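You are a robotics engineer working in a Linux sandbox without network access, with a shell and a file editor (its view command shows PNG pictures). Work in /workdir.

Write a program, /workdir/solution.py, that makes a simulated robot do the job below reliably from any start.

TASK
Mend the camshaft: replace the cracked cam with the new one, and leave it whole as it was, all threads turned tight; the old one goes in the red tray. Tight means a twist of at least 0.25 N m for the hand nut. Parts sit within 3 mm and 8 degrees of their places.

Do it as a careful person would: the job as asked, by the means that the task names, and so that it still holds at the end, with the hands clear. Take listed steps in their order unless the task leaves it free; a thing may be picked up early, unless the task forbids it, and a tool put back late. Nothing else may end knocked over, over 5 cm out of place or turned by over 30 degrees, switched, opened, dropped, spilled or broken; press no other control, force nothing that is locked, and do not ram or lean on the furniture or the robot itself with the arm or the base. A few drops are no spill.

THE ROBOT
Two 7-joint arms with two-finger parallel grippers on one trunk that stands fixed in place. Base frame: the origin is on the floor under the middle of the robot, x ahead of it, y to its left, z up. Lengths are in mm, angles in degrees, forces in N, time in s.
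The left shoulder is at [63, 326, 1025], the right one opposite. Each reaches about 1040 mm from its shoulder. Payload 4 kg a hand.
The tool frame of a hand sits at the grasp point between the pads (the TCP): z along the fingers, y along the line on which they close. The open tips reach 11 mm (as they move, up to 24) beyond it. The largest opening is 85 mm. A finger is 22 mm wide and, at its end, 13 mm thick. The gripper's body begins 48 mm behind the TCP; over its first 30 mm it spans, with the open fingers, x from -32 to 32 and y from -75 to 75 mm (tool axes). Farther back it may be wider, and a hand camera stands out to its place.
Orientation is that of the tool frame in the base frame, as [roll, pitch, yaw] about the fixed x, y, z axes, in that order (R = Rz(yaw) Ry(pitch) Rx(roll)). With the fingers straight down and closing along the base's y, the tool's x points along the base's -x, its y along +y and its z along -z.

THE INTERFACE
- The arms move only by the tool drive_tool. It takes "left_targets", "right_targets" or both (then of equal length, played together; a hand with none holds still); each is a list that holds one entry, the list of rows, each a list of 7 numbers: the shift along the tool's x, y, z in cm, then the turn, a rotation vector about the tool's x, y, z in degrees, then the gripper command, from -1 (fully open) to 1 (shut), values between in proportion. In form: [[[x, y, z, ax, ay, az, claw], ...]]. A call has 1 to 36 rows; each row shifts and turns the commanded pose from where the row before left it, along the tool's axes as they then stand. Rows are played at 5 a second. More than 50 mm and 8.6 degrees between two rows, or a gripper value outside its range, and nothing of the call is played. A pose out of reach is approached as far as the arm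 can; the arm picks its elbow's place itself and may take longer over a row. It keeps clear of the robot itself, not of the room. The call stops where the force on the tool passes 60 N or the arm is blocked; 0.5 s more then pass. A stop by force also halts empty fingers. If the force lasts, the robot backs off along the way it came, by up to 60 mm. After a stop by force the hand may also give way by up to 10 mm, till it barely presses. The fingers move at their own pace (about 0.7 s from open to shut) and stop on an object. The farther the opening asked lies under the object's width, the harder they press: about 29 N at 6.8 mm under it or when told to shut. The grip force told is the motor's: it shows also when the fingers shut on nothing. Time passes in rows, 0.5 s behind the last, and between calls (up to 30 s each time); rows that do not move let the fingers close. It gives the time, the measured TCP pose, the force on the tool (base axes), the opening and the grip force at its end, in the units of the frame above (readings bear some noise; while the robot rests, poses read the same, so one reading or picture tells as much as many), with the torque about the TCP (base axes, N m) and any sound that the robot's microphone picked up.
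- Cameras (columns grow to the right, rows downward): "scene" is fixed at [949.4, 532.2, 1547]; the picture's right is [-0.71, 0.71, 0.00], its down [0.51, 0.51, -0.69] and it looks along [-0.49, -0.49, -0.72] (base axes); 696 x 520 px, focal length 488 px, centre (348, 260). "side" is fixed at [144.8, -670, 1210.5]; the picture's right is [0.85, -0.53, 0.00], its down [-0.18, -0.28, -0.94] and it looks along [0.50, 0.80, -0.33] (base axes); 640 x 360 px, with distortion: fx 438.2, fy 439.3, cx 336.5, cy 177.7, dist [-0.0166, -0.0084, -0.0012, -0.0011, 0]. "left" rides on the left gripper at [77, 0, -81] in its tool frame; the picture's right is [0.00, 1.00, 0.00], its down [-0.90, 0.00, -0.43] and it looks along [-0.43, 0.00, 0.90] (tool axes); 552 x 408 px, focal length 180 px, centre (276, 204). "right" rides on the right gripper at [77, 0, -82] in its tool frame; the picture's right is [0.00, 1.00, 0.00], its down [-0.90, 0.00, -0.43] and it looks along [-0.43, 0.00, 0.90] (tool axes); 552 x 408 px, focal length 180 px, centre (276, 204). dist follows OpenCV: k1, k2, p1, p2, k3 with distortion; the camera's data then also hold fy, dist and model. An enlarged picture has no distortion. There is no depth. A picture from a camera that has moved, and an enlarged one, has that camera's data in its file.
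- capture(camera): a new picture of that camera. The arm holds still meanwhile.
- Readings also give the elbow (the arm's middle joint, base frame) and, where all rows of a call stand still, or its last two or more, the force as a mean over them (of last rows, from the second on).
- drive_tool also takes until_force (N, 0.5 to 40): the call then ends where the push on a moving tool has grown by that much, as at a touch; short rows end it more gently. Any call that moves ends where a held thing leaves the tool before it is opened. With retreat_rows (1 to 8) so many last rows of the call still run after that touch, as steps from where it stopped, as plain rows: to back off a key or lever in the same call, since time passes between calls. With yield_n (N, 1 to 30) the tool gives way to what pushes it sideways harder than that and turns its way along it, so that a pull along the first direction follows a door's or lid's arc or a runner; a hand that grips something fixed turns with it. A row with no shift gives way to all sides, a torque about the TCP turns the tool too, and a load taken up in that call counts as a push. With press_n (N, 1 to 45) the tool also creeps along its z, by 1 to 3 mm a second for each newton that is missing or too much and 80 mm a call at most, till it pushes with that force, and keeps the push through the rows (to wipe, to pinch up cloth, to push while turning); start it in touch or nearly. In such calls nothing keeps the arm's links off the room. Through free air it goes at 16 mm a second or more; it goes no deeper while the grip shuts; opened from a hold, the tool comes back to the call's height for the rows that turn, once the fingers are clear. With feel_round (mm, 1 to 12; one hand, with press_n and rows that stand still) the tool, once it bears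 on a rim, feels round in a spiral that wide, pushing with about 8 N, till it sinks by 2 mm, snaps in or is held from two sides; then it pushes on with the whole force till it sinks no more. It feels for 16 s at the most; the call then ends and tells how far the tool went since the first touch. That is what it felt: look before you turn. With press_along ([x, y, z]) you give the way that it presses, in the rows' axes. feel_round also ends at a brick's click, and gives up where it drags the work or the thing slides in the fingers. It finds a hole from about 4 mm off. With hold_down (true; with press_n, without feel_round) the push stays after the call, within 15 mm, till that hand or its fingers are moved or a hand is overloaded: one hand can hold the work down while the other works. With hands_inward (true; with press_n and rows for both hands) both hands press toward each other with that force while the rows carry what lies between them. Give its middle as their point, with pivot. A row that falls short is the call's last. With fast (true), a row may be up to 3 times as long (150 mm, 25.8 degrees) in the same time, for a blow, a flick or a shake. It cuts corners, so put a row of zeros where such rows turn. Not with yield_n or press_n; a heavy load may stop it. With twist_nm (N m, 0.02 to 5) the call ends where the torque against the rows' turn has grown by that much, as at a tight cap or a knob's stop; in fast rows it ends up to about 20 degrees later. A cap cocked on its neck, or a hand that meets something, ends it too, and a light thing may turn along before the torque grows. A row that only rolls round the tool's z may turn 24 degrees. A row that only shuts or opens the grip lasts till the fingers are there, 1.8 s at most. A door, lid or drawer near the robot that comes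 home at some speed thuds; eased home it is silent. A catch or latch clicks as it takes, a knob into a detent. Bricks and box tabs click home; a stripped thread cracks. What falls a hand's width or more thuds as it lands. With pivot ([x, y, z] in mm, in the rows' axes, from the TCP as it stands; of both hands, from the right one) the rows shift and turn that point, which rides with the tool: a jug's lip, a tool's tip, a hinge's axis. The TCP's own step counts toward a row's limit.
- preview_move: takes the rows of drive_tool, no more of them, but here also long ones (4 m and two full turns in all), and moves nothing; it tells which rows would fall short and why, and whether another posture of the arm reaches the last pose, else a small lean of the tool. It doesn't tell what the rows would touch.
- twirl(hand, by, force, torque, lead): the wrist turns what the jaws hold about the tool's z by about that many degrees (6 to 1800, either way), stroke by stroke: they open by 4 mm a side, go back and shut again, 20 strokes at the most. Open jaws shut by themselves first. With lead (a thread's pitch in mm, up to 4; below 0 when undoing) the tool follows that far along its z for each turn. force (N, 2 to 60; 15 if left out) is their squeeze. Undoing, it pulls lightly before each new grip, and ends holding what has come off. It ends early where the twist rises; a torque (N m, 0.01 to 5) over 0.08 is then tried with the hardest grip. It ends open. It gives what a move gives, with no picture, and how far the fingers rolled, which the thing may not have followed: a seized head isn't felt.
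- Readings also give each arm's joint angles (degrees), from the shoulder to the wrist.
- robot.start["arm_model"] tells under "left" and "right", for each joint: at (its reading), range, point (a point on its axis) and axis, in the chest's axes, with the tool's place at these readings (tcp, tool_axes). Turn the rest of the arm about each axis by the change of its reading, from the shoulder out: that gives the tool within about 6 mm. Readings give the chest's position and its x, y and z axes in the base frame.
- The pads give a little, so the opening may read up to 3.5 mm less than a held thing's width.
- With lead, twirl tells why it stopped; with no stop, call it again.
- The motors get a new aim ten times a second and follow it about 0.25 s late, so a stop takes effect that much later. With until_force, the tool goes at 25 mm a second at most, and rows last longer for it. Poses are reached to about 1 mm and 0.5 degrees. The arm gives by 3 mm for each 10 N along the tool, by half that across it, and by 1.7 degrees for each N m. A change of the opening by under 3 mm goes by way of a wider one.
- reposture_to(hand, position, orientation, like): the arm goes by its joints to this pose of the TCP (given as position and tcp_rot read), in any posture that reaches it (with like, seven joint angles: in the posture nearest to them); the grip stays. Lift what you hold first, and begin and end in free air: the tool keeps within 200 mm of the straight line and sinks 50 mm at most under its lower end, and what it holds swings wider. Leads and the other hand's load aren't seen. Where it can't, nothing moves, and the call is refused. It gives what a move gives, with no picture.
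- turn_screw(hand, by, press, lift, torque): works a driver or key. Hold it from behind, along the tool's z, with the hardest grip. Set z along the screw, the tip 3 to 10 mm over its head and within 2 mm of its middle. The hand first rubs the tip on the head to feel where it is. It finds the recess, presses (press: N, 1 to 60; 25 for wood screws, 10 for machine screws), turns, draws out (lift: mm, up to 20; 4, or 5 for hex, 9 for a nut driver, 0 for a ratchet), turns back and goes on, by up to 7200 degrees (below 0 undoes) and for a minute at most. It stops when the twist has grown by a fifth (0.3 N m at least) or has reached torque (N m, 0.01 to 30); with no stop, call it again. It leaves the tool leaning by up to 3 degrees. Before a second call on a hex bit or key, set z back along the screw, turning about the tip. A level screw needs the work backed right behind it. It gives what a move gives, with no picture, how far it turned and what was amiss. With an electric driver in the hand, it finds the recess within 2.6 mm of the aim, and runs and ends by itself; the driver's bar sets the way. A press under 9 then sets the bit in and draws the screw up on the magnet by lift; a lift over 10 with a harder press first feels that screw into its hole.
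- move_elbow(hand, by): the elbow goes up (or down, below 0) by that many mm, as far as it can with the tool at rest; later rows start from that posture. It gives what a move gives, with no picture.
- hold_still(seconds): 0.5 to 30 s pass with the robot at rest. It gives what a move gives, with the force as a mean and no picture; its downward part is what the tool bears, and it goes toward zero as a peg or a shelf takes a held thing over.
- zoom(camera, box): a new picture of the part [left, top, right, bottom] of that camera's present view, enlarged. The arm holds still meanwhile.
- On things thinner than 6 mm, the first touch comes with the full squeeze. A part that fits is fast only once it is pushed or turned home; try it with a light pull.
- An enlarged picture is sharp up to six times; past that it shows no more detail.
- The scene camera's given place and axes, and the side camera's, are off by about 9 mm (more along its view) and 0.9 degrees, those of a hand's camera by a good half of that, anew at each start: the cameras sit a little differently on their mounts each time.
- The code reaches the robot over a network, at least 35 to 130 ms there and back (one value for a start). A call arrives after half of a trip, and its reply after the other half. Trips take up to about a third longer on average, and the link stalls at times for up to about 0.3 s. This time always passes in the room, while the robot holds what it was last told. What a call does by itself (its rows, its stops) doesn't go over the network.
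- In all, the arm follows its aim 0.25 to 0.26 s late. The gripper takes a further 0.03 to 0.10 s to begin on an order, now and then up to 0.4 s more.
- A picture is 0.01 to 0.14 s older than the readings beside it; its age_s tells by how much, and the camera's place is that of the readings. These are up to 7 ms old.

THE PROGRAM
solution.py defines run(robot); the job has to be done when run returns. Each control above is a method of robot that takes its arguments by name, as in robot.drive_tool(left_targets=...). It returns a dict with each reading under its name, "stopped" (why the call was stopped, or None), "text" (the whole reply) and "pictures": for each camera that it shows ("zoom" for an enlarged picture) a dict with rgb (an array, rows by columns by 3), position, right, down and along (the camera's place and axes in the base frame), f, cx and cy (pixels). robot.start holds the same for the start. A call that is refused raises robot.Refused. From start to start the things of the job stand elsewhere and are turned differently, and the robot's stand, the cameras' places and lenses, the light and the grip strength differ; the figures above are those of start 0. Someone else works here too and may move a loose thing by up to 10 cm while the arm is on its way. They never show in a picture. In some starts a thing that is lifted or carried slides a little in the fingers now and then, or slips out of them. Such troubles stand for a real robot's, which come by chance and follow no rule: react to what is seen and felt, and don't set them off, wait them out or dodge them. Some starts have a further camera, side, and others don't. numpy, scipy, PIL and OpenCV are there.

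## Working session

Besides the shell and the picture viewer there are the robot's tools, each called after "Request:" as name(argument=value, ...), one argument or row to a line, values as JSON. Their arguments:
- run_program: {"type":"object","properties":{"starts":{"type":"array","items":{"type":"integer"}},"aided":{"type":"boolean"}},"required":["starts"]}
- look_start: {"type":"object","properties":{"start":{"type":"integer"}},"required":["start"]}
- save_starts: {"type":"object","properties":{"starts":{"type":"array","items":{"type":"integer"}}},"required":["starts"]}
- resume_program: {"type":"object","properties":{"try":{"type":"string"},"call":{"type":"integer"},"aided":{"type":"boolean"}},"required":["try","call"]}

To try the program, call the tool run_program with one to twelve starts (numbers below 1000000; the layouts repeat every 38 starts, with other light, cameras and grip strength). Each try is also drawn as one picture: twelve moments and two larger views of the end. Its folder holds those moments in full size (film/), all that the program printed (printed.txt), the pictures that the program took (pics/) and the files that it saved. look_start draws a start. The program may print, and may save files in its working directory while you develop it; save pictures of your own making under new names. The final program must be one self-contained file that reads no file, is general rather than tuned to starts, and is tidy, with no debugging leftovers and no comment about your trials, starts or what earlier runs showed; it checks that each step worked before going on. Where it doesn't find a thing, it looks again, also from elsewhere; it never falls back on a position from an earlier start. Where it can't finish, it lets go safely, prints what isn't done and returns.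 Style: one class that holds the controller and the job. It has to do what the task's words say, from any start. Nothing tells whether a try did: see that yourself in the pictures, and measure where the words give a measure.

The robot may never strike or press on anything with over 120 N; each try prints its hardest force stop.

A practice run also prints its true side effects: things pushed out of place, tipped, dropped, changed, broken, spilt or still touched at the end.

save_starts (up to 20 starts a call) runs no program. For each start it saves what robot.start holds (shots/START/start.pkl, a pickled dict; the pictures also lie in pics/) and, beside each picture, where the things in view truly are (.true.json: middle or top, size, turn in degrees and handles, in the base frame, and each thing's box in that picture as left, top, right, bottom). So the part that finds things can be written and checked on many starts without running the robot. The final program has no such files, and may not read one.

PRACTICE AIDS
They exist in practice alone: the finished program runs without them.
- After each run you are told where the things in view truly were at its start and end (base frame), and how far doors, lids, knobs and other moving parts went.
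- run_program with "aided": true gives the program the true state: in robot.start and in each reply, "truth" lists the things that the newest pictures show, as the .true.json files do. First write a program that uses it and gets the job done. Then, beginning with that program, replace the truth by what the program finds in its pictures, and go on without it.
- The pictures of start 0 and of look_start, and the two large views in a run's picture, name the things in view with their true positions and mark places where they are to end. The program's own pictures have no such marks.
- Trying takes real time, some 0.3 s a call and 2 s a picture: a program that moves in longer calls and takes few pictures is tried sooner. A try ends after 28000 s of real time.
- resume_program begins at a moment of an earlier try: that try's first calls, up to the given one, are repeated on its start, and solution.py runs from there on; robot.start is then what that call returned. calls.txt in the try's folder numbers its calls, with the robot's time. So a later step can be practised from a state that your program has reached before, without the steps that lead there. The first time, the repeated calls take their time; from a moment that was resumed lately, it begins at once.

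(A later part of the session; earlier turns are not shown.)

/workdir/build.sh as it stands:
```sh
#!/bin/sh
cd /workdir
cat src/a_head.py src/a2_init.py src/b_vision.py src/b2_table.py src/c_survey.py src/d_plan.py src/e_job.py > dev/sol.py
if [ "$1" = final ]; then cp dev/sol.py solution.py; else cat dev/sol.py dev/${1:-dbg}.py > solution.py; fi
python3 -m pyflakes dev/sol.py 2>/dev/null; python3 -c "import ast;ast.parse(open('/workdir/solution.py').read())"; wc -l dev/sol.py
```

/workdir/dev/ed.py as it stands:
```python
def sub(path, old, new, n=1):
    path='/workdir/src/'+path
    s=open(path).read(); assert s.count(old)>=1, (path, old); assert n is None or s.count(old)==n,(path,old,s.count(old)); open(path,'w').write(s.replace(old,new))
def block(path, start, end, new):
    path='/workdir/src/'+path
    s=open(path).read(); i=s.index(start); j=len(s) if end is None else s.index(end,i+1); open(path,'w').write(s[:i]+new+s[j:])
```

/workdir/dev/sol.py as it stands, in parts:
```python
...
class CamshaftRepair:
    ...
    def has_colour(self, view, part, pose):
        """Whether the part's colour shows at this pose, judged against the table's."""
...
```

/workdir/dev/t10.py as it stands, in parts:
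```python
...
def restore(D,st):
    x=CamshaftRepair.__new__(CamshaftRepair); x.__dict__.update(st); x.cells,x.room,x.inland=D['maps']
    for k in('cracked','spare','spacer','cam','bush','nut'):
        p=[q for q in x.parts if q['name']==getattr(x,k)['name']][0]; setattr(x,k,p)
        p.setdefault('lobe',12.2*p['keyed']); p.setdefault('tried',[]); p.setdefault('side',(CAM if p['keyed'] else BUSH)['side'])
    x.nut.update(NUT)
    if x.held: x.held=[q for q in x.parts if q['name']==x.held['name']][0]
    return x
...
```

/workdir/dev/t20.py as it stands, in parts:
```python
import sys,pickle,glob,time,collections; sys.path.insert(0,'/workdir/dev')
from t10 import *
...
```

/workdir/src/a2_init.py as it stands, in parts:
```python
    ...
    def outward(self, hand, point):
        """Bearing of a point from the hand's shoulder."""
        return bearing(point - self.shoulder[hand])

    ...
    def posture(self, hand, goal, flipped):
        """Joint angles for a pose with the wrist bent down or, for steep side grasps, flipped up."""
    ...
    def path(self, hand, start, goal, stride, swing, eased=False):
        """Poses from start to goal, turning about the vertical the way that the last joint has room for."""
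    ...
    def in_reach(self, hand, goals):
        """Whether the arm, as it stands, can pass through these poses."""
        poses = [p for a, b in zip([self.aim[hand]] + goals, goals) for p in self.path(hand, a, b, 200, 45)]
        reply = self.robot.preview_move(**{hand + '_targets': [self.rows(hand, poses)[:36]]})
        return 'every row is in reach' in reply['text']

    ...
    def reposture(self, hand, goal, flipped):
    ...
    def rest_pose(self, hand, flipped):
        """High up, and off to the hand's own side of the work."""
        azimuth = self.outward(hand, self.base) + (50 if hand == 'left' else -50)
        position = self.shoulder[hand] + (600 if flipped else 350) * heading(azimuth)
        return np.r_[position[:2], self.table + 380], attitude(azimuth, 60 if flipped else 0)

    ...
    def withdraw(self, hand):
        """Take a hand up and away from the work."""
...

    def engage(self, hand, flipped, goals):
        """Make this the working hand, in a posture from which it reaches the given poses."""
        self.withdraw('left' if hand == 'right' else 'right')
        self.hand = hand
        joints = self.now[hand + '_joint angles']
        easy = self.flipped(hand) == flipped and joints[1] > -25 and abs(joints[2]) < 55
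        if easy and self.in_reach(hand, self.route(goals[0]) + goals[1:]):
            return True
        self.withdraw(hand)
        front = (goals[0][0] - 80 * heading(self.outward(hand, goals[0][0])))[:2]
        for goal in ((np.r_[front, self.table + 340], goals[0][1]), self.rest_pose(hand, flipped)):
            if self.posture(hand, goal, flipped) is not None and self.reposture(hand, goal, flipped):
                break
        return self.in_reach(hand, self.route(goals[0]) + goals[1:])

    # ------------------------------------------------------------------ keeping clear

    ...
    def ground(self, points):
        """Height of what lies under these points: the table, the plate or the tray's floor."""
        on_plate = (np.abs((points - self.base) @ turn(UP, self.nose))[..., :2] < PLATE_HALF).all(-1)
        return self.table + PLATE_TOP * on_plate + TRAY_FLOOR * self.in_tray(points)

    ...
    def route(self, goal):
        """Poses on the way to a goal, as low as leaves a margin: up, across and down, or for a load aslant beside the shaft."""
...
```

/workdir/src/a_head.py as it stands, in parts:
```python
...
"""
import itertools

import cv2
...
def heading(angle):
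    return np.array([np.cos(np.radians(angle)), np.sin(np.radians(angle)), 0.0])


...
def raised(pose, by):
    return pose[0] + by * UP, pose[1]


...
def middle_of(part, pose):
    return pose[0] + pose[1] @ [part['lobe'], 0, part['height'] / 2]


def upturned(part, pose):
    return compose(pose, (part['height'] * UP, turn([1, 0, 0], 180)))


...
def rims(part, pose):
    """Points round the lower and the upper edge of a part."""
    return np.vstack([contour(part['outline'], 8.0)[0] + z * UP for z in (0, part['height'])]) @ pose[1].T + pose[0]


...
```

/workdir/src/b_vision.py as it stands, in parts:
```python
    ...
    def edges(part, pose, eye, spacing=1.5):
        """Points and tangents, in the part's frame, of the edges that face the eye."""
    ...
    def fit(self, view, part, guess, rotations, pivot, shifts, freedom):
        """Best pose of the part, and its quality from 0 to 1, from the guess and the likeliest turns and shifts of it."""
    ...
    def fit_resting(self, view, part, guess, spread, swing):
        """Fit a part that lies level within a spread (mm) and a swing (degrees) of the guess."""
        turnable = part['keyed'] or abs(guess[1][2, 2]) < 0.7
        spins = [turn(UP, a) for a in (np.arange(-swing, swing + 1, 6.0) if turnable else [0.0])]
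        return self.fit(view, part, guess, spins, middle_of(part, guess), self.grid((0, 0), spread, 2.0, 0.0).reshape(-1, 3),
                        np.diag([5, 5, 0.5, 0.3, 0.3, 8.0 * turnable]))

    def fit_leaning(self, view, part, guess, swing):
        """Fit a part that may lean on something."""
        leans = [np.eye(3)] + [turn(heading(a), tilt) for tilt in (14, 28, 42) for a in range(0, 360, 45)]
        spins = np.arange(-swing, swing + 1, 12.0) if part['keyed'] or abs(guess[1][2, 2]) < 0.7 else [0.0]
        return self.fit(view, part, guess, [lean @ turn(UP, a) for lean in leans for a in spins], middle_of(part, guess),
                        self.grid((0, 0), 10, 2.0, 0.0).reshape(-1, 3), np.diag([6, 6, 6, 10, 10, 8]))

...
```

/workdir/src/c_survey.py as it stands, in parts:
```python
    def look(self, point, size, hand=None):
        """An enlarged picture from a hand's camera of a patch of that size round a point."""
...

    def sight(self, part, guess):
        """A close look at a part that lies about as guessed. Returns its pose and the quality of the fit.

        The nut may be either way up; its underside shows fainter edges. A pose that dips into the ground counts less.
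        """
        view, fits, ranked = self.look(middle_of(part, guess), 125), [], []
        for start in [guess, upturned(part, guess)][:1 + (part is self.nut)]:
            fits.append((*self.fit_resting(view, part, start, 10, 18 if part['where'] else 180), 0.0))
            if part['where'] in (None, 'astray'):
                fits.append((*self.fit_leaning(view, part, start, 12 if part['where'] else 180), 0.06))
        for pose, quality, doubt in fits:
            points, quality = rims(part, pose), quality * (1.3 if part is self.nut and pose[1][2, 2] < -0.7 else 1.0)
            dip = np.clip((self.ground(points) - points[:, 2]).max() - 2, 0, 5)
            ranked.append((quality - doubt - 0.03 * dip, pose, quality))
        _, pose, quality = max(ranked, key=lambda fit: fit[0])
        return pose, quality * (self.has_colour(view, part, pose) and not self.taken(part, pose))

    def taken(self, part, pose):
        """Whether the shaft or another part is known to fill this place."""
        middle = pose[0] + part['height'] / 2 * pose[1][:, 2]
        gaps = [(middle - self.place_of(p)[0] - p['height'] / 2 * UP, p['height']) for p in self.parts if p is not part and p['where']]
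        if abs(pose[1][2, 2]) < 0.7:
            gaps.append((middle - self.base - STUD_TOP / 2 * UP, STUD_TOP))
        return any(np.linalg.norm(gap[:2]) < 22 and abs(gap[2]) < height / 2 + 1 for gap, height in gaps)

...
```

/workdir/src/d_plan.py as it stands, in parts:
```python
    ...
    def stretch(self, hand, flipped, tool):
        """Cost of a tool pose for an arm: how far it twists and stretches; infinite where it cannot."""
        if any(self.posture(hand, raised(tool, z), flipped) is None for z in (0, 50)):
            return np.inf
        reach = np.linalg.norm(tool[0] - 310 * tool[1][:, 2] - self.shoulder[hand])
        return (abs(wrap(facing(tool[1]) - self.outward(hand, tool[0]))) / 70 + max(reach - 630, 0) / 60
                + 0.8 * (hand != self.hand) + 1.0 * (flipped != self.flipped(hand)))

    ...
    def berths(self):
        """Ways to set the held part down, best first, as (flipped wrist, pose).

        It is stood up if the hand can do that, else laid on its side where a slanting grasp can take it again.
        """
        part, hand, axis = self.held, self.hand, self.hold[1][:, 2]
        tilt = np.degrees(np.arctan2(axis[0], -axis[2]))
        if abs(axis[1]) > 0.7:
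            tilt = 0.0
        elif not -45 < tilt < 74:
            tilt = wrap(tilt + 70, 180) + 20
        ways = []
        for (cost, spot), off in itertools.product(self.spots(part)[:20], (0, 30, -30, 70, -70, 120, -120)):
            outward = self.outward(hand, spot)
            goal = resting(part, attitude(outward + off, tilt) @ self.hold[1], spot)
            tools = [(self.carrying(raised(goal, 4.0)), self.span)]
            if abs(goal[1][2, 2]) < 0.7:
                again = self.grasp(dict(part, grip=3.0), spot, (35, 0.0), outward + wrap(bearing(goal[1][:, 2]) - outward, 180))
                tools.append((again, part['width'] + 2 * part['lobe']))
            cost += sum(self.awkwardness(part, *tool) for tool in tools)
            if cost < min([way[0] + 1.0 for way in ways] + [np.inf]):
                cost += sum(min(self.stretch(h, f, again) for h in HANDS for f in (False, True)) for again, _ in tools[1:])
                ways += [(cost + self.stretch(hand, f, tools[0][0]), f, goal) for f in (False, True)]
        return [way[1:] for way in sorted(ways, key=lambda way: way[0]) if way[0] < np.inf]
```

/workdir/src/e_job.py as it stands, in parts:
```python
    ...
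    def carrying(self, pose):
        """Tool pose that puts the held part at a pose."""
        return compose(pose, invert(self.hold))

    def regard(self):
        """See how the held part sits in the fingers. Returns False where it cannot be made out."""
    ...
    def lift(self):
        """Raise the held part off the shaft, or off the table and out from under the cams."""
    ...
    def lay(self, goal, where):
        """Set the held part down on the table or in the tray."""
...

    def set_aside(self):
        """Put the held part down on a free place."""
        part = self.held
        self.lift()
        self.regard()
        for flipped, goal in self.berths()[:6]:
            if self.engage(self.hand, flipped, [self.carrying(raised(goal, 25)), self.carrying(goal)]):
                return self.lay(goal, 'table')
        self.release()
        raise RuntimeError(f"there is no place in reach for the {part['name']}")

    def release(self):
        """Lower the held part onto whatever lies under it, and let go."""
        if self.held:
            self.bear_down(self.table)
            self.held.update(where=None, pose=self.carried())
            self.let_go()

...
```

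```bash
cd /workdir && cat > /tmp/e1.py <<'E'
import sys; sys.path.insert(0,'/workdir/dev')
from ed import *
block('c_survey.py','    def sight(self, part, guess):','    def taken(','''    def sight(self, part, guess):
        """A close look at a part that lies about as guessed. Returns its pose and the quality of the fit.

        The nut may be either way up; its underside shows fainter edges. A pose that dips into the ground counts less.
        """
        view, ranked = self.look(middle_of(part, guess), 125), []
        starts = [(guess, 0.0), (upturned(part, guess), 0.04 * bool(part['where']))][:1 + (part is self.nut)]
        fits = [(*self.fit_resting(view, part, start, 10, 18 if part['where'] else 180), doubt) for start, doubt in starts]
        if part['where'] in (None, 'astray') or max(fit[1] for fit in fits) < 0.5:
            fits += [(*self.fit_leaning(view, part, start, 12 if part['where'] else 180), doubt + 0.06) for start, doubt in starts]
        for pose, quality, doubt in fits:
            points, quality = rims(part, pose), quality * (1.2 if part is self.nut and pose[1][2, 2] < -0.7 else 1.0)
            dip = np.clip((self.ground(points) - points[:, 2]).max() - 2, 0, 5)
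            ranked.append((quality - doubt - 0.03 * dip, pose, quality))
        _, pose, quality = max(ranked, key=lambda fit: fit[0])
        return pose, quality * (self.has_colour(view, part, pose) and not self.taken(part, pose))

''')
block('a2_init.py','    def engage(self','    # ------------------------------------------------------------------ keeping clear','''    def ready(self, flipped, goals):
        """Whether the working arm is in an easy posture of this kind, from which it reaches the given poses."""
        joints = self.now[self.hand + '_joint angles']
        easy = self.flipped(self.hand) == flipped and joints[1] > -25 and abs(joints[2]) < 55
        return easy and self.in_reach(self.hand, self.route(goals[0]) + goals[1:])

    def engage(self, hand, flipped, goals):
        """Make this the working hand, in a posture from which it reaches the given poses."""
        self.withdraw('left' if hand == 'right' else 'right')
        self.hand = hand
        if self.ready(flipped, goals):
            return True
        self.withdraw(hand)
        front = (goals[0][0] - 80 * heading(self.outward(hand, goals[0][0])))[:2]
        for goal in ((np.r_[front, self.table + 340], goals[0][1]), self.rest_pose(hand, flipped)):
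            if self.posture(hand, goal, flipped) is not None and self.reposture(hand, goal, flipped):
                break
        return self.in_reach(hand, self.route(goals[0]) + goals[1:])

''')
block('e_job.py','    def set_aside(self','    def release(','''    def set_aside(self):
        """Put the held part down on a free place, if possible without swinging the arm into another posture."""
        part = self.held
        self.lift()
        self.regard()
        ways = [(flipped, [self.carrying(raised(goal, 25)), self.carrying(goal)], goal) for flipped, goal in self.berths()[:6]]
        for reaches in (self.ready, functools.partial(self.engage, self.hand)):
            for flipped, tools, goal in ways:
                if reaches(flipped, tools):
                    return self.lay(goal, 'table')
        self.release()
        raise RuntimeError(f"there is no place in reach for the {part['name']}")

''')
sub('a_head.py','import itertools\n','import functools\nimport itertools\n')
sub('d_plan.py','''                ways += [(cost + self.stretch(hand, f, tools[0][0]), f, goal) for f in (False, True)]''','''                ways += [(cost + self.stretch(hand, f, tools[0][0]) + 3 * (f != self.flipped(hand)), f, goal) for f in (False, True)]''')
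E
python3 /tmp/e1.py && ./build.sh && time python3 dev/t20.py '016_*' '012_start7' '012_start12' '019_*' 2>&1 | tail -70
```

```text
1473 dev/sol.py
ok  12_start12 #86 table true 0 fit 0 d 1.0 q 0.65
ok  12_start12 #268 table true 0 fit 0 d 0.9 q 0.71
ok  12_start7 #65 table true 0 fit 0 d 0.8 q 0.62
ok  16_start39 #68 table true 0 fit 0 d 2.4 q 0.68
ok  16_start39 #248 table true 0 fit 0 d 1.2 q 0.67
ok  16_start40 #67 None true 0 fit 0 d 2.2 q 0.55
ok  16_start40 #258 table true 0 fit 0 d 0.5 q 0.61
ok  16_start43 #65 None true 27 fit 27 d 4.0 q 0.71
ok  16_start43 #69 astray true 27 fit 27 d 1.8 q 0.64
ok  16_start43 #87 table true 0 fit 0 d 1.0 q 0.64
ok  16_start43 #293 table true 0 fit 0 d 1.1 q 0.72
ok  16_start51 #71 None true 21 fit 21 d 3.1 q 0.65
ok  16_start51 #75 astray true 21 fit 21 d 2.3 q 0.63
ok  16_start51 #95 None true 0 fit 0 d 3.3 q 0.62
ok  16_start51 #275 table true 0 fit 0 d 2.3 q 0.70
ok  16_start51 #287 None true 0 fit 0 d 3.1 q 0.63
ok  16_start51 #291 table true 0 fit 0 d 2.1 q 0.70
real	0m9.316s
user	0m13.691s
sys	0m0.637s
```

```bash
cd /workdir && cat dev/nut2.py | head -60; cat > dev/t22.py <<'E'
import sys,pickle,glob; sys.path.insert(0,'/workdir/dev')
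from t10 import *
for run in sorted(glob.glob('/workdir/runs/02[01]_*')):
    try: D=pickle.load(open(run+'/nut.pkl','rb'))
    except Exception as e: print(run,'none'); continue
    x=restore(D,D['end']); p=x.nut; row=[]
    for q in x.parts: q['where']=None
    for k,(kind,v,pose,t) in enumerate(D['data']):
        if not t: continue
        v['rgb']=cv2.imdecode(v['rgb'],1); t=t[0]; x.look=lambda *a:v
        out=[]
        for where,g in ((None,pose),(None,upturned(p,pose)),('astray',pose),('astray',upturned(p,pose))):
            p['where']=where; f,q=x.sight(p,g)
            out.append(('+' if f[1][:,2]@pose[1][:,2]>0.9 else 'X')+f'{q:.2f}')
        row.append(f"{kind}{k}({t['tilt']}):"+''.join(out))
    print(run[-7:],' '.join(row),flush=True)
E
time python3 dev/t22.py
```

```text
DATA=[]
def run(robot):
    x=Dev(Count(robot)); rng=np.random.default_rng(int(robot.start['left_position'][0]*10))
    try:
        x.survey(); p=x.nut; x.transfer(p,'table')
        def keep(kind,pose):
            v=x.look(middle_of(p,pose),125); t=[t for t in Dev.TRUTH or [] if t['name']=='hand nut']
            DATA.append((kind,dict(v,rgb=cv2.imencode('.jpg',v['rgb'],[1,97])[1]),pose,t))
        def looks(kind,pose,n):
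            p.update(where='astray',pose=pose)
            H=[h for h in x.holds(p) if h[2][1][2,2]<-0.35 and abs(h[2][1][2,1])<0.3]
            H=H+[h for h in H if h[3]==24]*12; got=0
            for k in rng.permutation(len(H))[:60]:
                c,end,tool,span=H[k]
                if x.awkwardness(p,tool,span)==np.inf or x.stretch(x.hand,False,tool)==np.inf: continue
                o=x.over(p,pose,tool)
                if x.engage(x.hand,False,[o]):
                    x.fingers(span+12); x.travel(o); keep(kind+('e' if span==24 else ''),pose); got+=1
                if got==n: break
            x.overlook(0.6*(pose[0]-x.base)@heading(x.nose-90)); keep(kind+'o',pose)
        def take(tilts):
            pose=p['pose']; H=[h for h in x.holds(p) if h[3]==42 and round(np.degrees(np.arctan2(*((h[2][1].T@h[1][1][:,2])[[0,2]]*[1,-1])))) in tilts]
            x.holds=lambda q:H; W=x.rescues(p); del x.holds
            for hand,f,end,tool,span in W[:8]:
                if x.engage(hand,f,[x.over(p,end,tool),tool]):
                    x.span,x.gape=42,54; x.fingers(54); x.travel(x.over(p,end,tool)); x.move(tool,stride=4.,touch=7); x.fingers(30)
                    x.held,x.hold=p,compose(invert(x.pose(hand)),end); p['where']='hand'; x.lift(); x.regard(); return
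            raise RuntimeError('no take')
        def put(tilt,spots,offs):
            C=[(s,o) for s in spots for o in offs]
            for k in rng.permutation(len(C)):
                spot,off=C[k]; goal=resting(p,attitude(x.outward(x.hand,spot)+off,tilt)@x.hold[1],spot); t=x.carrying(raised(goal,4.))
                for f in (False,True):
                    if x.awkwardness(p,t,42)+x.stretch(x.hand,f,t)<np.inf and x.engage(x.hand,f,[raised(t,25),t]):
                        x.travel(raised(t,25)); x.bear_down(goal[0][2]); p.update(where='astray',pose=goal); x.let_go(); return goal
            raise RuntimeError('no put')
        tl=lambda:np.degrees(np.arctan2(x.hold[1][0,2],-x.hold[1][2,2]))
        p['where']='astray'; take((55,65))
        g=put(tl()-90,[s for _,s in x.spots(p)[:14]],(-120,-80,80,120,30,-30)); p['pose']=upturned(p,g)
        for n in range(5):
            take((55,65,45) if n==0 else (15,30,0))
            if n%2: g=put(tl(),[x.base+turn(UP,x.nose)@[a,b,0] for a in(-20,20) for b in(-88,88)],(0,40,-40,80,-80))
            else: g=put(tl(),[s for _,s in x.spots(p)[:16]],(0,30,-30))
            looks('inv',upturned(p,g),3); x.overlook(rng.choice([-200,200])); keep('invo',upturned(p,g)); p['pose']=g
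    except Exception: print(_tb.format_exc()[-300:])
    print(len(DATA)); _pk.dump(dict(data=DATA,end=x.snap(),maps=(x.cells,x.room,x.inland)),open('nut.pkl','wb'))
start53 sidee0(90):+0.73+0.73+0.73+0.73 sidee1(90):+0.66+0.66+0.66+0.66 sidee2(90):+0.65+0.65+0.65+0.65 side3(90):+0.70+0.70+0.69+0.69 side4(90):+0.71+0.71+0.71+0.71 side5(90):+0.69+0.69+0.69+0.69 sidee6(90):+0.81+0.81+0.81+0.81 sideo7(90):+0.62+0.62+0.62+0.62 up8(3):+0.65+0.65+0.65+0.65 side9(90):+0.67+0.67+0.66+0.66 sidee10(90):+0.73+0.73+0.73+0.73 sidee11(90):+0.72+0.72+0.72+0.72 sidee12(90):+0.72+0.72+0.72+0.72 sidee13(90):+0.70+0.70+0.70+0.70 sidee14(90):+0.71+0.71+0.71+0.71 sidee15(90):+0.71+0.71+0.71+0.71 sideo16(90):+0.00+0.00+0.00+0.00
Still running in the background as job /tmp/bash_jobs.1000/414d2e1b6ba6 (pid 1714).
```

```bash
cat /tmp/bash_jobs.1000/414d2e1b6ba6/stdout; ps aux --sort=-%cpu | head -5
```

```text
DATA=[]
def run(robot):
    x=Dev(Count(robot)); rng=np.random.default_rng(int(robot.start['left_position'][0]*10))
    try:
        x.survey(); p=x.nut; x.transfer(p,'table')
        def keep(kind,pose):
            v=x.look(middle_of(p,pose),125); t=[t for t in Dev.TRUTH or [] if t['name']=='hand nut']
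            DATA.append((kind,dict(v,rgb=cv2.imencode('.jpg',v['rgb'],[1,97])[1]),pose,t))
        def looks(kind,pose,n):
            p.update(where='astray',pose=pose)
            H=[h for h in x.holds(p) if h[2][1][2,2]<-0.35 and abs(h[2][1][2,1])<0.3]
            H=H+[h for h in H if h[3]==24]*12; got=0
            for k in rng.permutation(len(H))[:60]:
                c,end,tool,span=H[k]
                if x.awkwardness(p,tool,span)==np.inf or x.stretch(x.hand,False,tool)==np.inf: continue
                o=x.over(p,pose,tool)
                if x.engage(x.hand,False,[o]):
                    x.fingers(span+12); x.travel(o); keep(kind+('e' if span==24 else ''),pose); got+=1
                if got==n: break
            x.overlook(0.6*(pose[0]-x.base)@heading(x.nose-90)); keep(kind+'o',pose)
        def take(tilts):
            pose=p['pose']; H=[h for h in x.holds(p) if h[3]==42 and round(np.degrees(np.arctan2(*((h[2][1].T@h[1][1][:,2])[[0,2]]*[1,-1])))) in tilts]
            x.holds=lambda q:H; W=x.rescues(p); del x.holds
            for hand,f,end,tool,span in W[:8]:
                if x.engage(hand,f,[x.over(p,end,tool),tool]):
                    x.span,x.gape=42,54; x.fingers(54); x.travel(x.over(p,end,tool)); x.move(tool,stride=4.,touch=7); x.fingers(30)
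                    x.held,x.hold=p,compose(invert(x.pose(hand)),end); p['where']='hand'; x.lift(); x.regard(); return
            raise RuntimeError('no take')
        def put(tilt,spots,offs):
            C=[(s,o) for s in spots for o in offs]
            for k in rng.permutation(len(C)):
                spot,off=C[k]; goal=resting(p,attitude(x.outward(x.hand,spot)+off,tilt)@x.hold[1],spot); t=x.carrying(raised(goal,4.))
                for f in (False,True):
                    if x.awkwardness(p,t,42)+x.stretch(x.hand,f,t)<np.inf and x.engage(x.hand,f,[raised(t,25),t]):
                        x.travel(raised(t,25)); x.bear_down(goal[0][2]); p.update(where='astray',pose=goal); x.let_go(); return goal
            raise RuntimeError('no put')
        tl=lambda:np.degrees(np.arctan2(x.hold[1][0,2],-x.hold[1][2,2]))
        p['where']='astray'; take((55,65))
        g=put(tl()-90,[s for _,s in x.spots(p)[:14]],(-120,-80,80,120,30,-30)); p['pose']=upturned(p,g)
        for n in range(5):
            take((55,65,45) if n==0 else (15,30,0))
            if n%2: g=put(tl(),[x.base+turn(UP,x.nose)@[a,b,0] for a in(-20,20) for b in(-88,88)],(0,40,-40,80,-80))
            else: g=put(tl(),[s for _,s in x.spots(p)[:16]],(0,30,-30))
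            looks('inv',upturned(p,g),3); x.overlook(rng.choice([-200,200])); keep('invo',upturned(p,g)); p['pose']=g
    except Exception: print(_tb.format_exc()[-300:])
    print(len(DATA)); _pk.dump(dict(data=DATA,end=x.snap(),maps=(x.cells,x.room,x.inland)),open('nut.pkl','wb'))
start53 sidee0(90):+0.73+0.73+0.73+0.73 sidee1(90):+0.66+0.66+0.66+0.66 sidee2(90):+0.65+0.65+0.65+0.65 side3(90):+0.70+0.70+0.69+0.69 side4(90):+0.71+0.71+0.71+0.71 side5(90):+0.69+0.69+0.69+0.69 sidee6(90):+0.81+0.81+0.81+0.81 sideo7(90):+0.62+0.62+0.62+0.62 up8(3):+0.65+0.65+0.65+0.65 side9(90):+0.67+0.67+0.66+0.66 sidee10(90):+0.73+0.73+0.73+0.73 sidee11(90):+0.72+0.72+0.72+0.72 sidee12(90):+0.72+0.72+0.72+0.72 sidee13(90):+0.70+0.70+0.70+0.70 sidee14(90):+0.71+0.71+0.71+0.71 sidee15(90):+0.71+0.71+0.71+0.71 sideo16(90):+0.00+0.00+0.00+0.00
start56 sidee0(90):+0.75+0.75+0.75+0.75 side1(90):+0.68+0.68+0.68+0.68 sidee2(90):+0.72+0.72+0.72+0.72 sidee3(90):+0.74+0.74+0.74+0.74 side4(90):+0.65+0.65+0.65+0.65 sidee5(90):+0.73+0.73+0.72+0.72 side6(90):+0.72+0.72+0.72+0.72 sideo7(90):+0.64+0.64+0.64+0.64 up8(0):+0.62+0.62+0.62+0.62 sidee9(90):+0.75+0.75+0.75+0.75 sidee10(90):+0.75+0.75+0.75+0.75 sidee11(90):+0.71+0.71+0.71+0.71 sidee12(90):+0.72+0.72+0.72+0.72 sidee13(90):+0.76+0.76+0.76+0.76 sidee14(90):+0.76+0.76+0.76+0.76 sidee15(90):+0.76+0.76+0.76+0.76 sideo16(90):+0.54+0.54+0.54+0.54 up17(0):+0.62+0.62+0.62+0.62 side18(90):+0.64+0.64+0.64+0.64 sidee19(90):+0.75+0.75+0.75+0.75 side20(90):+0.67+0.67+0.67+0.67 sidee21(90):+0.72+0.72+0.72+0.72 sidee22(90):+0.00+0.00+0.00+0.00 sidee23(90):+0.71+0.71+0.71+0.71 sidee24(90):+0.72+0.72+0.72+0.72 sideo25(90):+0.65+0.65+0.63+0.63
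start57 sidee0(90):+0.79+0.79+0.79+0.79 side1(90):+0.62+0.62+0.61+0.61 sidee2(90):+0.78+0.78+0.78+0.78 sidee3(90):+0.80+0.80+0.79+0.79 sidee4(90):+0.79+0.79+0.79+0.79 sidee5(90):+0.81+0.81+0.80+0.80 sidee6(90):+0.77+0.77+0.77+0.77 sideo7(90):+0.66+0.66+0.66+0.66 up8(0):+0.66+0.66+0.66+0.66 sidee9(90):+0.74+0.74+0.74+0.74 side10(90):+0.64+0.64+0.63+0.63 side11(90):+0.69+0.69+0.69+0.69 side12(90):+0.78+0.78+0.78+0.78 side13(90):+0.71+0.71+0.71+0.71 sidee14(90):+0.73+0.73+0.73+0.73 sidee15(90):+0.77+0.77+0.77+0.77 sideo16(90):+0.61+0.61+0.61+0.61 up17(3):+0.66+0.66+0.66X0.49 sidee18(90):+0.76+0.76+0.76+0.76 sidee19(90):+0.75+0.75+0.75+0.75 side20(90):+0.78+0.78+0.77+0.77 sidee21(90):+0.78+0.78+0.78+0.78 sidee22(90):+0.79+0.79+0.79+0.79 sidee23(90):+0.79+0.79+0.79+0.79 sidee24(90):+0.67+0.67+0.67+0.67 sideo25(90):+0.61+0.61+0.61+0.61
start63 
USER       PID %CPU %MEM    VSZ   RSS TTY      STAT START   TIME COMMAND
root         1  0.5  0.3  67488 12948 ?        S<Ll 16:18   0:17 /process_api --firecracker-init --addr 0.0.0.0:2024 --max-ws-buffer-size 32768 --block-local-connections --log-vsock-port 5002 --control-vsock-port 5001 --listen-vsock-port 2024 --tcp-readiness-only --auth-required
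root       411  0.4  0.0      0     0 ?        I    16:18   0:12 [kdamond.0]
```

```bash
tail -n 2 /tmp/bash_jobs.1000/414d2e1b6ba6/stdout | cut -c1-2500
```

```text
start65 inv0(180):+0.78+0.78+0.78+0.78 inv1(180):+0.78+0.78+0.78+0.78 inv2(180):+0.75+0.75+0.75+0.75 invo3(180):+0.64+0.64+0.64+0.64 invo4(180):+0.58+0.58+0.58+0.58 inv5(180):+0.68+0.68+0.68+0.68 inv6(180):+0.66+0.66+0.66+0.66 inv7(180):+0.67+0.67+0.67+0.67 invo8(180):+0.60+0.60+0.60+0.60 invo9(180):+0.56+0.56+0.56+0.56 inv10(180):+0.69+0.69+0.69+0.69 inv11(180):+0.78+0.78+0.78+0.78 inv12(180):+0.74+0.74+0.74+0.74 invo13(180):+0.50+0.50+0.50+0.50 invo14(180):+0.53+0.53+0.53+0.53 inv15(180):+0.70+0.70+0.70+0.70 inv16(180):+0.66+0.66+0.66+0.66 inv17(180):+0.68+0.68+0.68+0.68 invo18(180):+0.58+0.58+0.58+0.58 invo19(180):+0.54+0.54+0.54+0.54 inv20(180):+0.66+0.66+0.66+0.66 inv21(180):+0.76+0.76+0.76+0.76 inv22(180):+0.72+0.72+0.72+0.72 invo23(180):+0.56+0.56+0.56+0.56 invo24(180):+0.56+0.56+0.56+0.56
start67 
```

```bash
cd /workdir && ./build.sh
```

```text
1473 dev/sol.py
```

Request:
run_program(
  starts=[100,101,102,103,104,105,106,107,108,109,110,111],
)

```text
start 100: the program ran to its end; ended at 1106 s after 331 calls; force stops 0; side effects: none; picture: runs/022_start100/film.png
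truly, at the start (base frame, mm): cam middle [566.0, 189.0, 748.0], turned 79.0 degrees; spacer tube middle [585.0, -50.0, 816.0], turned -90.0 degrees; cam middle [573.0, -50.0, 854.0], turned -90.0 degrees; bearing bush middle [585.0, -50.0, 870.0], turned -90.0 degrees; hand nut middle [585.0, -50.0, 890.0], turned -90.0 degrees; cracked cam middle [573.0, -50.0, 778.0], turned -90.0 degrees; worn tray top [527.0, -246.0, 744.0], turned -81.0 degrees; red tray middle [527.0, -246.0, 757.0], turned -81.0 degrees
truly, at the end (base frame, mm): cam middle [573.0, -50.0, 778.0], turned -90.0 degrees; spacer tube middle [585.0, -51.0, 816.0], turned -91.0 degrees; cam middle [573.0, -50.0, 854.0], turned -90.0 degrees; bearing bush middle [586.0, -50.0, 870.0], turned -90.0 degrees; hand nut middle [585.0, -50.0, 890.0], turned 63.0 degrees; cracked cam middle [517.0, -248.0, 752.0], turned -70.0 degrees; worn tray top [527.0, -246.0, 744.0], turned -81.0 degrees
Done: the new cam is in, the hand nut is tight and the cracked cam lies in the tray.
{'the fingers did not get hold of the new ': 1, 'stopped in row 10 (right hand): the arm ': 1}

start 101: the program ran to its end; ended at 931 s after 258 calls; force stops 0; side effects: none; picture: runs/022_start101/film.png
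truly, at the start (base frame, mm): cam middle [537.0, 249.0, 748.0], turned -62.0 degrees; spacer tube middle [585.0, 100.0, 816.0], turned -90.0 degrees; cam middle [573.0, 100.0, 854.0], turned -90.0 degrees; bearing bush middle [585.0, 100.0, 870.0], turned -90.0 degrees; hand nut middle [585.0, 100.0, 890.0], turned -90.0 degrees; cracked cam middle [573.0, 100.0, 778.0], turned -90.0 degrees; worn tray top [616.0, -172.0, 744.0], turned -63.0 degrees
truly, at the end (base frame, mm): cam middle [573.0, 100.0, 778.0], turned -90.0 degrees; spacer tube middle [585.0, 100.0, 816.0], turned -88.0 degrees; cam middle [573.0, 100.0, 854.0], turned -90.0 degrees; bearing bush middle [586.0, 100.0, 870.0], turned -92.0 degrees; hand nut middle [585.0, 100.0, 890.0], turned 63.0 degrees; cracked cam middle [606.0, -168.0, 752.0], turned -110.0 degrees; worn tray top [616.0, -172.0, 744.0], turned -63.0 degrees
Done: the new cam is in, the hand nut is tight and the cracked cam lies in the tray.
{}

start 102: the program ran to its end; ended at 952 s after 268 calls; force stops 0; side effects: none; picture: runs/022_start102/film.png
truly, at the start (base frame, mm): cam middle [612.0, 193.0, 748.0], turned -127.0 degrees; spacer tube middle [585.0, 50.0, 816.0], turned -90.0 degrees; cam middle [573.0, 50.0, 854.0], turned -90.0 degrees; bearing bush middle [585.0, 50.0, 870.0], turned -90.0 degrees; hand nut middle [585.0, 50.0, 890.0], turned -90.0 degrees; cracked cam middle [573.0, 50.0, 778.0], turned -90.0 degrees; worn tray top [652.0, -162.0, 744.0], turned -58.0 degrees; red tray middle [652.0, -162.0, 757.0], turned -58.0 degrees
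truly, at the end (base frame, mm): cam middle [573.0, 51.0, 778.0], turned -90.0 degrees; spacer tube middle [585.0, 49.0, 816.0], turned -90.0 degrees; cam middle [572.0, 51.0, 854.0], turned -90.0 degrees; bearing bush middle [586.0, 50.0, 870.0], turned -93.0 degrees; hand nut middle [585.0, 50.0, 890.0], turned 55.0 degrees; cracked cam middle [629.0, -152.0, 752.0], turned -61.0 degrees; worn tray top [645.0, -156.0, 744.0], turned -58.0 degrees
Done: the new cam is in, the hand nut is tight and the cracked cam lies in the tray.
{}

start 103: the program ran to its end; ended at 979 s after 262 calls; force stops 0; side effects: none; picture: runs/022_start103/film.png
truly, at the start (base frame, mm): cam middle [705.0, 177.0, 748.0], turned -169.0 degrees; spacer tube middle [635.0, 50.0, 816.0], turned -90.0 degrees; cam middle [623.0, 50.0, 854.0], turned -90.0 degrees; bearing bush middle [635.0, 50.0, 870.0], turned -90.0 degrees; hand nut middle [635.0, 50.0, 890.0], turned -90.0 degrees; cracked cam middle [623.0, 50.0, 778.0], turned -90.0 degrees; worn tray top [610.0, -207.0, 744.0], turned -91.0 degrees; red tray middle [610.0, -207.0, 757.0], turned -91.0 degrees
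truly, at the end (base frame, mm): cam middle [623.0, 50.0, 778.0], turned -90.0 degrees; spacer tube middle [636.0, 50.0, 816.0], turned -90.0 degrees; cam middle [622.0, 50.0, 854.0], turned -90.0 degrees; bearing bush middle [635.0, 50.0, 870.0], turned -89.0 degrees; hand nut middle [635.0, 50.0, 890.0], turned 55.0 degrees; cracked cam middle [602.0, -198.0, 752.0], turned -130.0 degrees; worn tray top [610.0, -207.0, 744.0], turned -91.0 degrees
Done: the new cam is in, the hand nut is tight and the cracked cam lies in the tray.
{}

start 104: the program ran to its end; ended at 990 s after 282 calls; force stops 0; side effects: none; picture: runs/022_start104/film.png
truly, at the start (base frame, mm): cam middle [461.0, 161.0, 748.0], turned 45.0 degrees; spacer tube middle [485.0, 0.0, 816.0], turned -90.0 degrees; cam middle [473.0, 0.0, 854.0], turned -90.0 degrees; bearing bush middle [485.0, 0.0, 870.0], turned -90.0 degrees; hand nut middle [485.0, 0.0, 890.0], turned -90.0 degrees; cracked cam middle [473.0, 0.0, 778.0], turned -90.0 degrees; worn tray top [505.0, -256.0, 744.0], turned -78.0 degrees; red tray middle [505.0, -256.0, 757.0], turned -78.0 degrees
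truly, at the end (base frame, mm): cam middle [473.0, 0.0, 778.0], turned -90.0 degrees; spacer tube middle [485.0, 1.0, 816.0], turned -96.0 degrees; cam middle [473.0, 0.0, 854.0], turned -90.0 degrees; bearing bush middle [485.0, -1.0, 870.0], turned -89.0 degrees; hand nut middle [485.0, 0.0, 890.0], turned 91.0 degrees; cracked cam middle [499.0, -249.0, 752.0], turned -130.0 degrees; worn tray top [505.0, -256.0, 744.0], turned -78.0 degrees; red tray middle [505.0, -256.0, 757.0], turned -78.0 degrees
Done: the new cam is in, the hand nut is tight and the cracked cam lies in the tray.
{}

start 105: the program ran to its end; ended at 1039 s after 298 calls; force stops 0; side effects: none; picture: runs/022_start105/film.png
truly, at the start (base frame, mm): cam middle [483.0, 258.0, 748.0], turned 131.0 degrees; spacer tube middle [535.0, 100.0, 816.0], turned -90.0 degrees; cam middle [523.0, 100.0, 854.0], turned -90.0 degrees; bearing bush middle [535.0, 100.0, 870.0], turned -90.0 degrees; hand nut middle [535.0, 100.0, 890.0], turned -90.0 degrees; cracked cam middle [523.0, 100.0, 778.0], turned -90.0 degrees; worn tray top [552.0, -227.0, 744.0], turned -110.0 degrees
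truly, at the end (base frame, mm): cam middle [523.0, 100.0, 778.0], turned -90.0 degrees; spacer tube middle [535.0, 100.0, 816.0], turned -87.0 degrees; cam middle [523.0, 100.0, 854.0], turned -90.0 degrees; bearing bush middle [535.0, 100.0, 870.0], turned -88.0 degrees; hand nut middle [535.0, 100.0, 890.0], turned 85.0 degrees; cracked cam middle [544.0, -217.0, 752.0], turned -140.0 degrees; worn tray top [552.0, -227.0, 744.0], turned -110.0 degrees; red tray middle [552.0, -227.0, 757.0], turned -110.0 degrees
Done: the new cam is in, the hand nut is tight and the cracked cam lies in the tray.
{}

start 106: the program ran to its end; ended at 1009 s after 276 calls; force stops 0; side effects: none; picture: runs/022_start106/film.png
truly, at the start (base frame, mm): cam middle [276.0, 617.0, 748.0], turned -133.0 degrees; spacer tube middle [414.0, 484.0, 816.0], turned -45.0 degrees; cam middle [405.0, 476.0, 854.0], turned -45.0 degrees; bearing bush middle [414.0, 484.0, 870.0], turned -45.0 degrees; hand nut middle [414.0, 484.0, 890.0], turned -45.0 degrees; cracked cam middle [405.0, 476.0, 778.0], turned -45.0 degrees; worn tray top [647.0, 289.0, 744.0], turned -53.0 degrees; camshaft leaflet middle [574.0, 682.0, 873.0], turned -51.0 degrees
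truly, at the end (base frame, mm): cam middle [405.0, 476.0, 778.0], turned -45.0 degrees; spacer tube middle [413.0, 484.0, 816.0], turned -47.0 degrees; cam middle [405.0, 476.0, 854.0], turned -45.0 degrees; bearing bush middle [414.0, 484.0, 870.0], turned -42.0 degrees; hand nut middle [414.0, 484.0, 890.0], turned 153.0 degrees; cracked cam middle [637.0, 289.0, 752.0], turned -95.0 degrees; worn tray top [647.0, 289.0, 744.0], turned -53.0 degrees
Done: the new cam is in, the hand nut is tight and the cracked cam lies in the tray.
{}

start 107: the program ran to its end; ended at 971 s after 270 calls; force stops 0; side effects: none; picture: runs/022_start107/film.png
truly, at the start (base frame, mm): cam middle [599.0, 202.0, 748.0], turned -177.0 degrees; spacer tube middle [585.0, 50.0, 816.0], turned -90.0 degrees; cam middle [573.0, 50.0, 854.0], turned -90.0 degrees; bearing bush middle [585.0, 50.0, 870.0], turned -90.0 degrees; hand nut middle [585.0, 50.0, 890.0], turned -90.0 degrees; cracked cam middle [573.0, 50.0, 778.0], turned -90.0 degrees; worn tray top [607.0, -202.0, 744.0], turned -129.0 degrees
truly, at the end (base frame, mm): cam middle [572.0, 50.0, 778.0], turned -90.0 degrees; spacer tube middle [584.0, 50.0, 816.0], turned -91.0 degrees; cam middle [572.0, 50.0, 854.0], turned -90.0 degrees; bearing bush middle [584.0, 50.0, 870.0], turned -88.0 degrees; hand nut middle [585.0, 50.0, 890.0], turned 67.0 degrees; cracked cam middle [601.0, -195.0, 752.0], turned -130.0 degrees; worn tray top [607.0, -202.0, 744.0], turned -129.0 degrees
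Done: the new cam is in, the hand nut is tight and the cracked cam lies in the tray.
{}

start 108: the program ran to its end; ended at 1025 s after 279 calls; force stops 0; side effects: none; picture: runs/022_start108/film.png
truly, at the start (base frame, mm): cam middle [478.0, 149.0, 748.0], turned -177.0 degrees; spacer tube middle [535.0, -50.0, 816.0], turned -90.0 degrees; cam middle [523.0, -50.0, 854.0], turned -90.0 degrees; bearing bush middle [535.0, -50.0, 870.0], turned -90.0 degrees; hand nut middle [535.0, -50.0, 890.0], turned -90.0 degrees; cracked cam middle [523.0, -50.0, 778.0], turned -90.0 degrees; worn tray top [508.0, -224.0, 744.0], turned -94.0 degrees; red tray middle [508.0, -224.0, 757.0], turned -94.0 degrees
truly, at the end (base frame, mm): cam middle [523.0, -50.0, 778.0], turned -90.0 degrees; spacer tube middle [535.0, -49.0, 816.0], turned -86.0 degrees; cam middle [523.0, -49.0, 854.0], turned -90.0 degrees; bearing bush middle [535.0, -50.0, 870.0], turned -94.0 degrees; hand nut middle [535.0, -50.0, 890.0], turned 78.0 degrees; cracked cam middle [496.0, -233.0, 752.0], turned -60.0 degrees; worn tray top [508.0, -224.0, 744.0], turned -94.0 degrees
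Done: the new cam is in, the hand nut is tight and the cracked cam lies in the tray.
{}

start 109: the program ran to its end; ended at 1199 s after 310 calls; force stops 0; side effects: none; picture: runs/022_start109/film.png
truly, at the start (base frame, mm): cam middle [512.0, 135.0, 748.0], turned -104.0 degrees; spacer tube middle [535.0, 0.0, 816.0], turned -90.0 degrees; cam middle [523.0, 0.0, 854.0], turned -90.0 degrees; bearing bush middle [535.0, 0.0, 870.0], turned -90.0 degrees; hand nut middle [535.0, 0.0, 890.0], turned -90.0 degrees; cracked cam middle [523.0, 0.0, 778.0], turned -90.0 degrees; worn tray top [607.0, -332.0, 744.0], turned -125.0 degrees; camshaft leaflet middle [773.0, 106.0, 873.0], turned -81.0 degrees; red tray middle [607.0, -332.0, 757.0], turned -125.0 degrees
truly, at the end (base frame, mm): cam middle [523.0, 0.0, 778.0], turned -90.0 degrees; spacer tube middle [535.0, 1.0, 816.0], turned -92.0 degrees; cam middle [523.0, 0.0, 854.0], turned -90.0 degrees; bearing bush middle [534.0, 0.0, 870.0], turned -89.0 degrees; hand nut middle [535.0, 0.0, 890.0], turned 83.0 degrees; cracked cam middle [596.0, -332.0, 752.0], turned -110.0 degrees; worn tray top [607.0, -332.0, 744.0], turned -125.0 degrees; red tray middle [607.0, -332.0, 757.0], turned -125.0 degrees
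Done: the new cam is in, the hand nut is tight and the cracked cam lies in the tray.
{'the new cam slipped out of the fingers': 1}

start 110: the program ran to its end; ended at 1254 s after 375 calls; force stops 0; side effects: none; picture: runs/022_start110/film.png
truly, at the start (base frame, mm): cam middle [678.0, 113.0, 748.0], turned 109.0 degrees; spacer tube middle [635.0, -100.0, 816.0], turned -90.0 degrees; cam middle [623.0, -100.0, 854.0], turned -90.0 degrees; bearing bush middle [635.0, -100.0, 870.0], turned -90.0 degrees; hand nut middle [635.0, -100.0, 890.0], turned -90.0 degrees; cracked cam middle [623.0, -100.0, 778.0], turned -90.0 degrees; worn tray top [672.0, -362.0, 744.0], turned -73.0 degrees
truly, at the end (base frame, mm): cam middle [623.0, -100.0, 778.0], turned -90.0 degrees; spacer tube middle [634.0, -100.0, 816.0], turned 169.0 degrees; cam middle [623.0, -99.0, 854.0], turned -90.0 degrees; bearing bush middle [635.0, -99.0, 870.0], turned -86.0 degrees; hand nut middle [635.0, -100.0, 890.0], turned -112.0 degrees; cracked cam middle [663.0, -363.0, 752.0], turned -90.0 degrees; worn tray top [672.0, -362.0, 744.0], turned -73.0 degrees
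Done: the new cam is in, the hand nut is tight and the cracked cam lies in the tray.
{'the spacer tube slipped out of the finge': 1, 'the hand nut slipped out of the fingers': 1}

start 111: the program ran to its end; ended at 1022 s after 270 calls; force stops 0; side effects: none; picture: runs/022_start111/film.png
truly, at the start (base frame, mm): cam middle [442.0, 120.0, 748.0], turned -44.0 degrees; spacer tube middle [485.0, 0.0, 816.0], turned -90.0 degrees; cam middle [473.0, 0.0, 854.0], turned -90.0 degrees; bearing bush middle [485.0, 0.0, 870.0], turned -90.0 degrees; hand nut middle [485.0, 0.0, 890.0], turned -90.0 degrees; cracked cam middle [473.0, 0.0, 778.0], turned -90.0 degrees; worn tray top [465.0, -202.0, 744.0], turned -122.0 degrees; camshaft leaflet middle [734.0, 178.0, 873.0], turned -88.0 degrees; red tray middle [465.0, -202.0, 757.0], turned -122.0 degrees
truly, at the end (base frame, mm): cam middle [473.0, 0.0, 778.0], turned -90.0 degrees; spacer tube middle [485.0, -1.0, 816.0], turned -87.0 degrees; cam middle [472.0, 0.0, 854.0], turned -89.0 degrees; bearing bush middle [486.0, 0.0, 870.0], turned -90.0 degrees; hand nut middle [485.0, 0.0, 890.0], turned 163.0 degrees; cracked cam middle [446.0, -211.0, 752.0], turned -120.0 degrees; worn tray top [465.0, -202.0, 744.0], turned -122.0 degrees; red tray middle [465.0, -202.0, 757.0], turned -122.0 degrees
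Done: the new cam is in, the hand nut is tight and the cracked cam lies in the tray.
{'the hand nut slipped out of the fingers': 1}
```

```bash
cd /workdir; grep -n -B14 -A14 "did not get hold" runs/022_start100/trace.txt | cut -c1-260; echo ......; grep -n -B8 -A8 "EXC.*stopped in row" runs/022_start100/trace.txt | cut -c1-330
```

```text
82-[553 #157] engage left False True
83-[553 #157] pick new cam z [0.0, 0.0, -1.0] az -11 42.0
84-[558 #160] sight new cam table q 0.65 [-31.5 241.8   0. ] shift [-0.1  0.4  0. ] axis [0.0, 0.0, 1.0]
85-[567 #164] picked True 41.5 43.2 [22.0, 44.6, 10.3, 92.0, -10.4, 44.3, 3.6]
86-[567 #164] lay table [ 84. 240.   0.] -110 1.0
87-[572 #166] fit_held new cam q 0.68 shift [ 0.5 -1.6  0.3] rot [ 0.  -0.   0.1]
88-[577 #168]   stop stopped in row 12 (left hand): TOUCH [668.1 191.8 763.8] [0.2, -0.2, 0.5] 41.5 
89-[577 #168] bear_down 0.0 rests at 0.2
90-[581 #171] sight new cam table q 0.71 [ 83.3 240.8   0.1] shift [-0.7  0.8  0.1] axis [-0.0, -0.0, 1.0]
91-[581 #171] == transfer new cam table -> shaft [ 83.3 240.8   0. ] -110
92-[599 #176] reposture_to right None [27.4, 31.3, 2.6, 82.4, 115.6, -40.7, -93.7]
93-[599 #177] engage right True True
94-[599 #177] pick new cam z [0.28, 0.77, -0.57] az 70 42.0
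95-[604 #180] sight new cam table q 0.74 [ 83.  240.8  -0. ] shift [-0.3  0.  -0. ] axis [-0.0, 0.0, 1.0]
96:[614 #185] EXC RuntimeError('the fingers did not get hold of the new cam') 
97-[623 #190] engage left False True
98-[629 #194] overlook (np.float64(144.45642168950116), False) 2
99-[629 #195] sight new cam None q 0.62 [ 83.2 240.7   0. ] shift [-0.8  0.7  0. ] axis [-0.0, -0.0, 1.0]
100-[629 #195] == transfer new cam table -> shaft [ 83.2 240.7   0. ] -110
101-[667 #198] engage right True True
102-[667 #198] pick new cam z [0.28, 0.77, -0.57] az 70 42.0
103-[677 #201] sight new cam table q 0.74 [ 82.9 240.6   0.1] shift [-0.3 -0.1  0.1] axis [0.0, 0.0, 1.0]
104-[682 #203]   stop stopped in row 10 (right hand): the arm was blocked (hand on something outside) [669.  189.1 784.3] [0.4, 0.5, 0.1] 62.6 
105-[682 #203] EXC RuntimeError('stopped in row 10 (right hand): the arm was blocked (hand on something outside); the commanded pose is now the measured one') 
106-[682 #203] == transfer new cam table -> shaft [ 82.9 240.6   0. ] -110
107-[682 #204] engage right True True
108-[682 #204] pick new cam z [0.53, 0.63, -0.57] az 50 42.0
109-[687 #207] sight new cam table q 0.76 [ 83.2 241.   -0. ] shift [ 0.2  0.4 -0. ] axis [0.0, 0.0, 1.0]
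110-[695 #211] picked True 41.6 43.7 [41.0, 61.2, 8.4, 85.6, 34.7, -26.1, -30.4]
......
97-[623 #190] engage left False True
98-[629 #194] overlook (np.float64(144.45642168950116), False) 2
99-[629 #195] sight new cam None q 0.62 [ 83.2 240.7   0. ] shift [-0.8  0.7  0. ] axis [-0.0, -0.0, 1.0]
100-[629 #195] == transfer new cam table -> shaft [ 83.2 240.7   0. ] -110
101-[667 #198] engage right True True
102-[667 #198] pick new cam z [0.28, 0.77, -0.57] az 70 42.0
103-[677 #201] sight new cam table q 0.74 [ 82.9 240.6   0.1] shift [-0.3 -0.1  0.1] axis [0.0, 0.0, 1.0]
104-[682 #203]   stop stopped in row 10 (right hand): the arm was blocked (hand on something outside) [669.  189.1 784.3] [0.4, 0.5, 0.1] 62.6 
105:[682 #203] EXC RuntimeError('stopped in row 10 (right hand): the arm was blocked (hand on something outside); the commanded pose is now the measured one') 
106-[682 #203] == transfer new cam table -> shaft [ 82.9 240.6   0. ] -110
107-[682 #204] engage right True True
108-[682 #204] pick new cam z [0.53, 0.63, -0.57] az 50 42.0
109-[687 #207] sight new cam table q 0.76 [ 83.2 241.   -0. ] shift [ 0.2  0.4 -0. ] axis [0.0, 0.0, 1.0]
110-[695 #211] picked True 41.6 43.7 [41.0, 61.2, 8.4, 85.6, 34.7, -26.1, -30.4]
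111-[700 #213] fit_held new cam q 0.69 shift [-0.2 -0.2 -0.1] rot [ 0.   0.  -0.4]
112-[708 #215]   stop stopped in row 32 (right hand): TOUCH [572.4 -45.8 811.5] [-3.5, 0.7, 0.0] 41.6 
113-[710 #216]   still [-4.9  1.1 -0.3]
```

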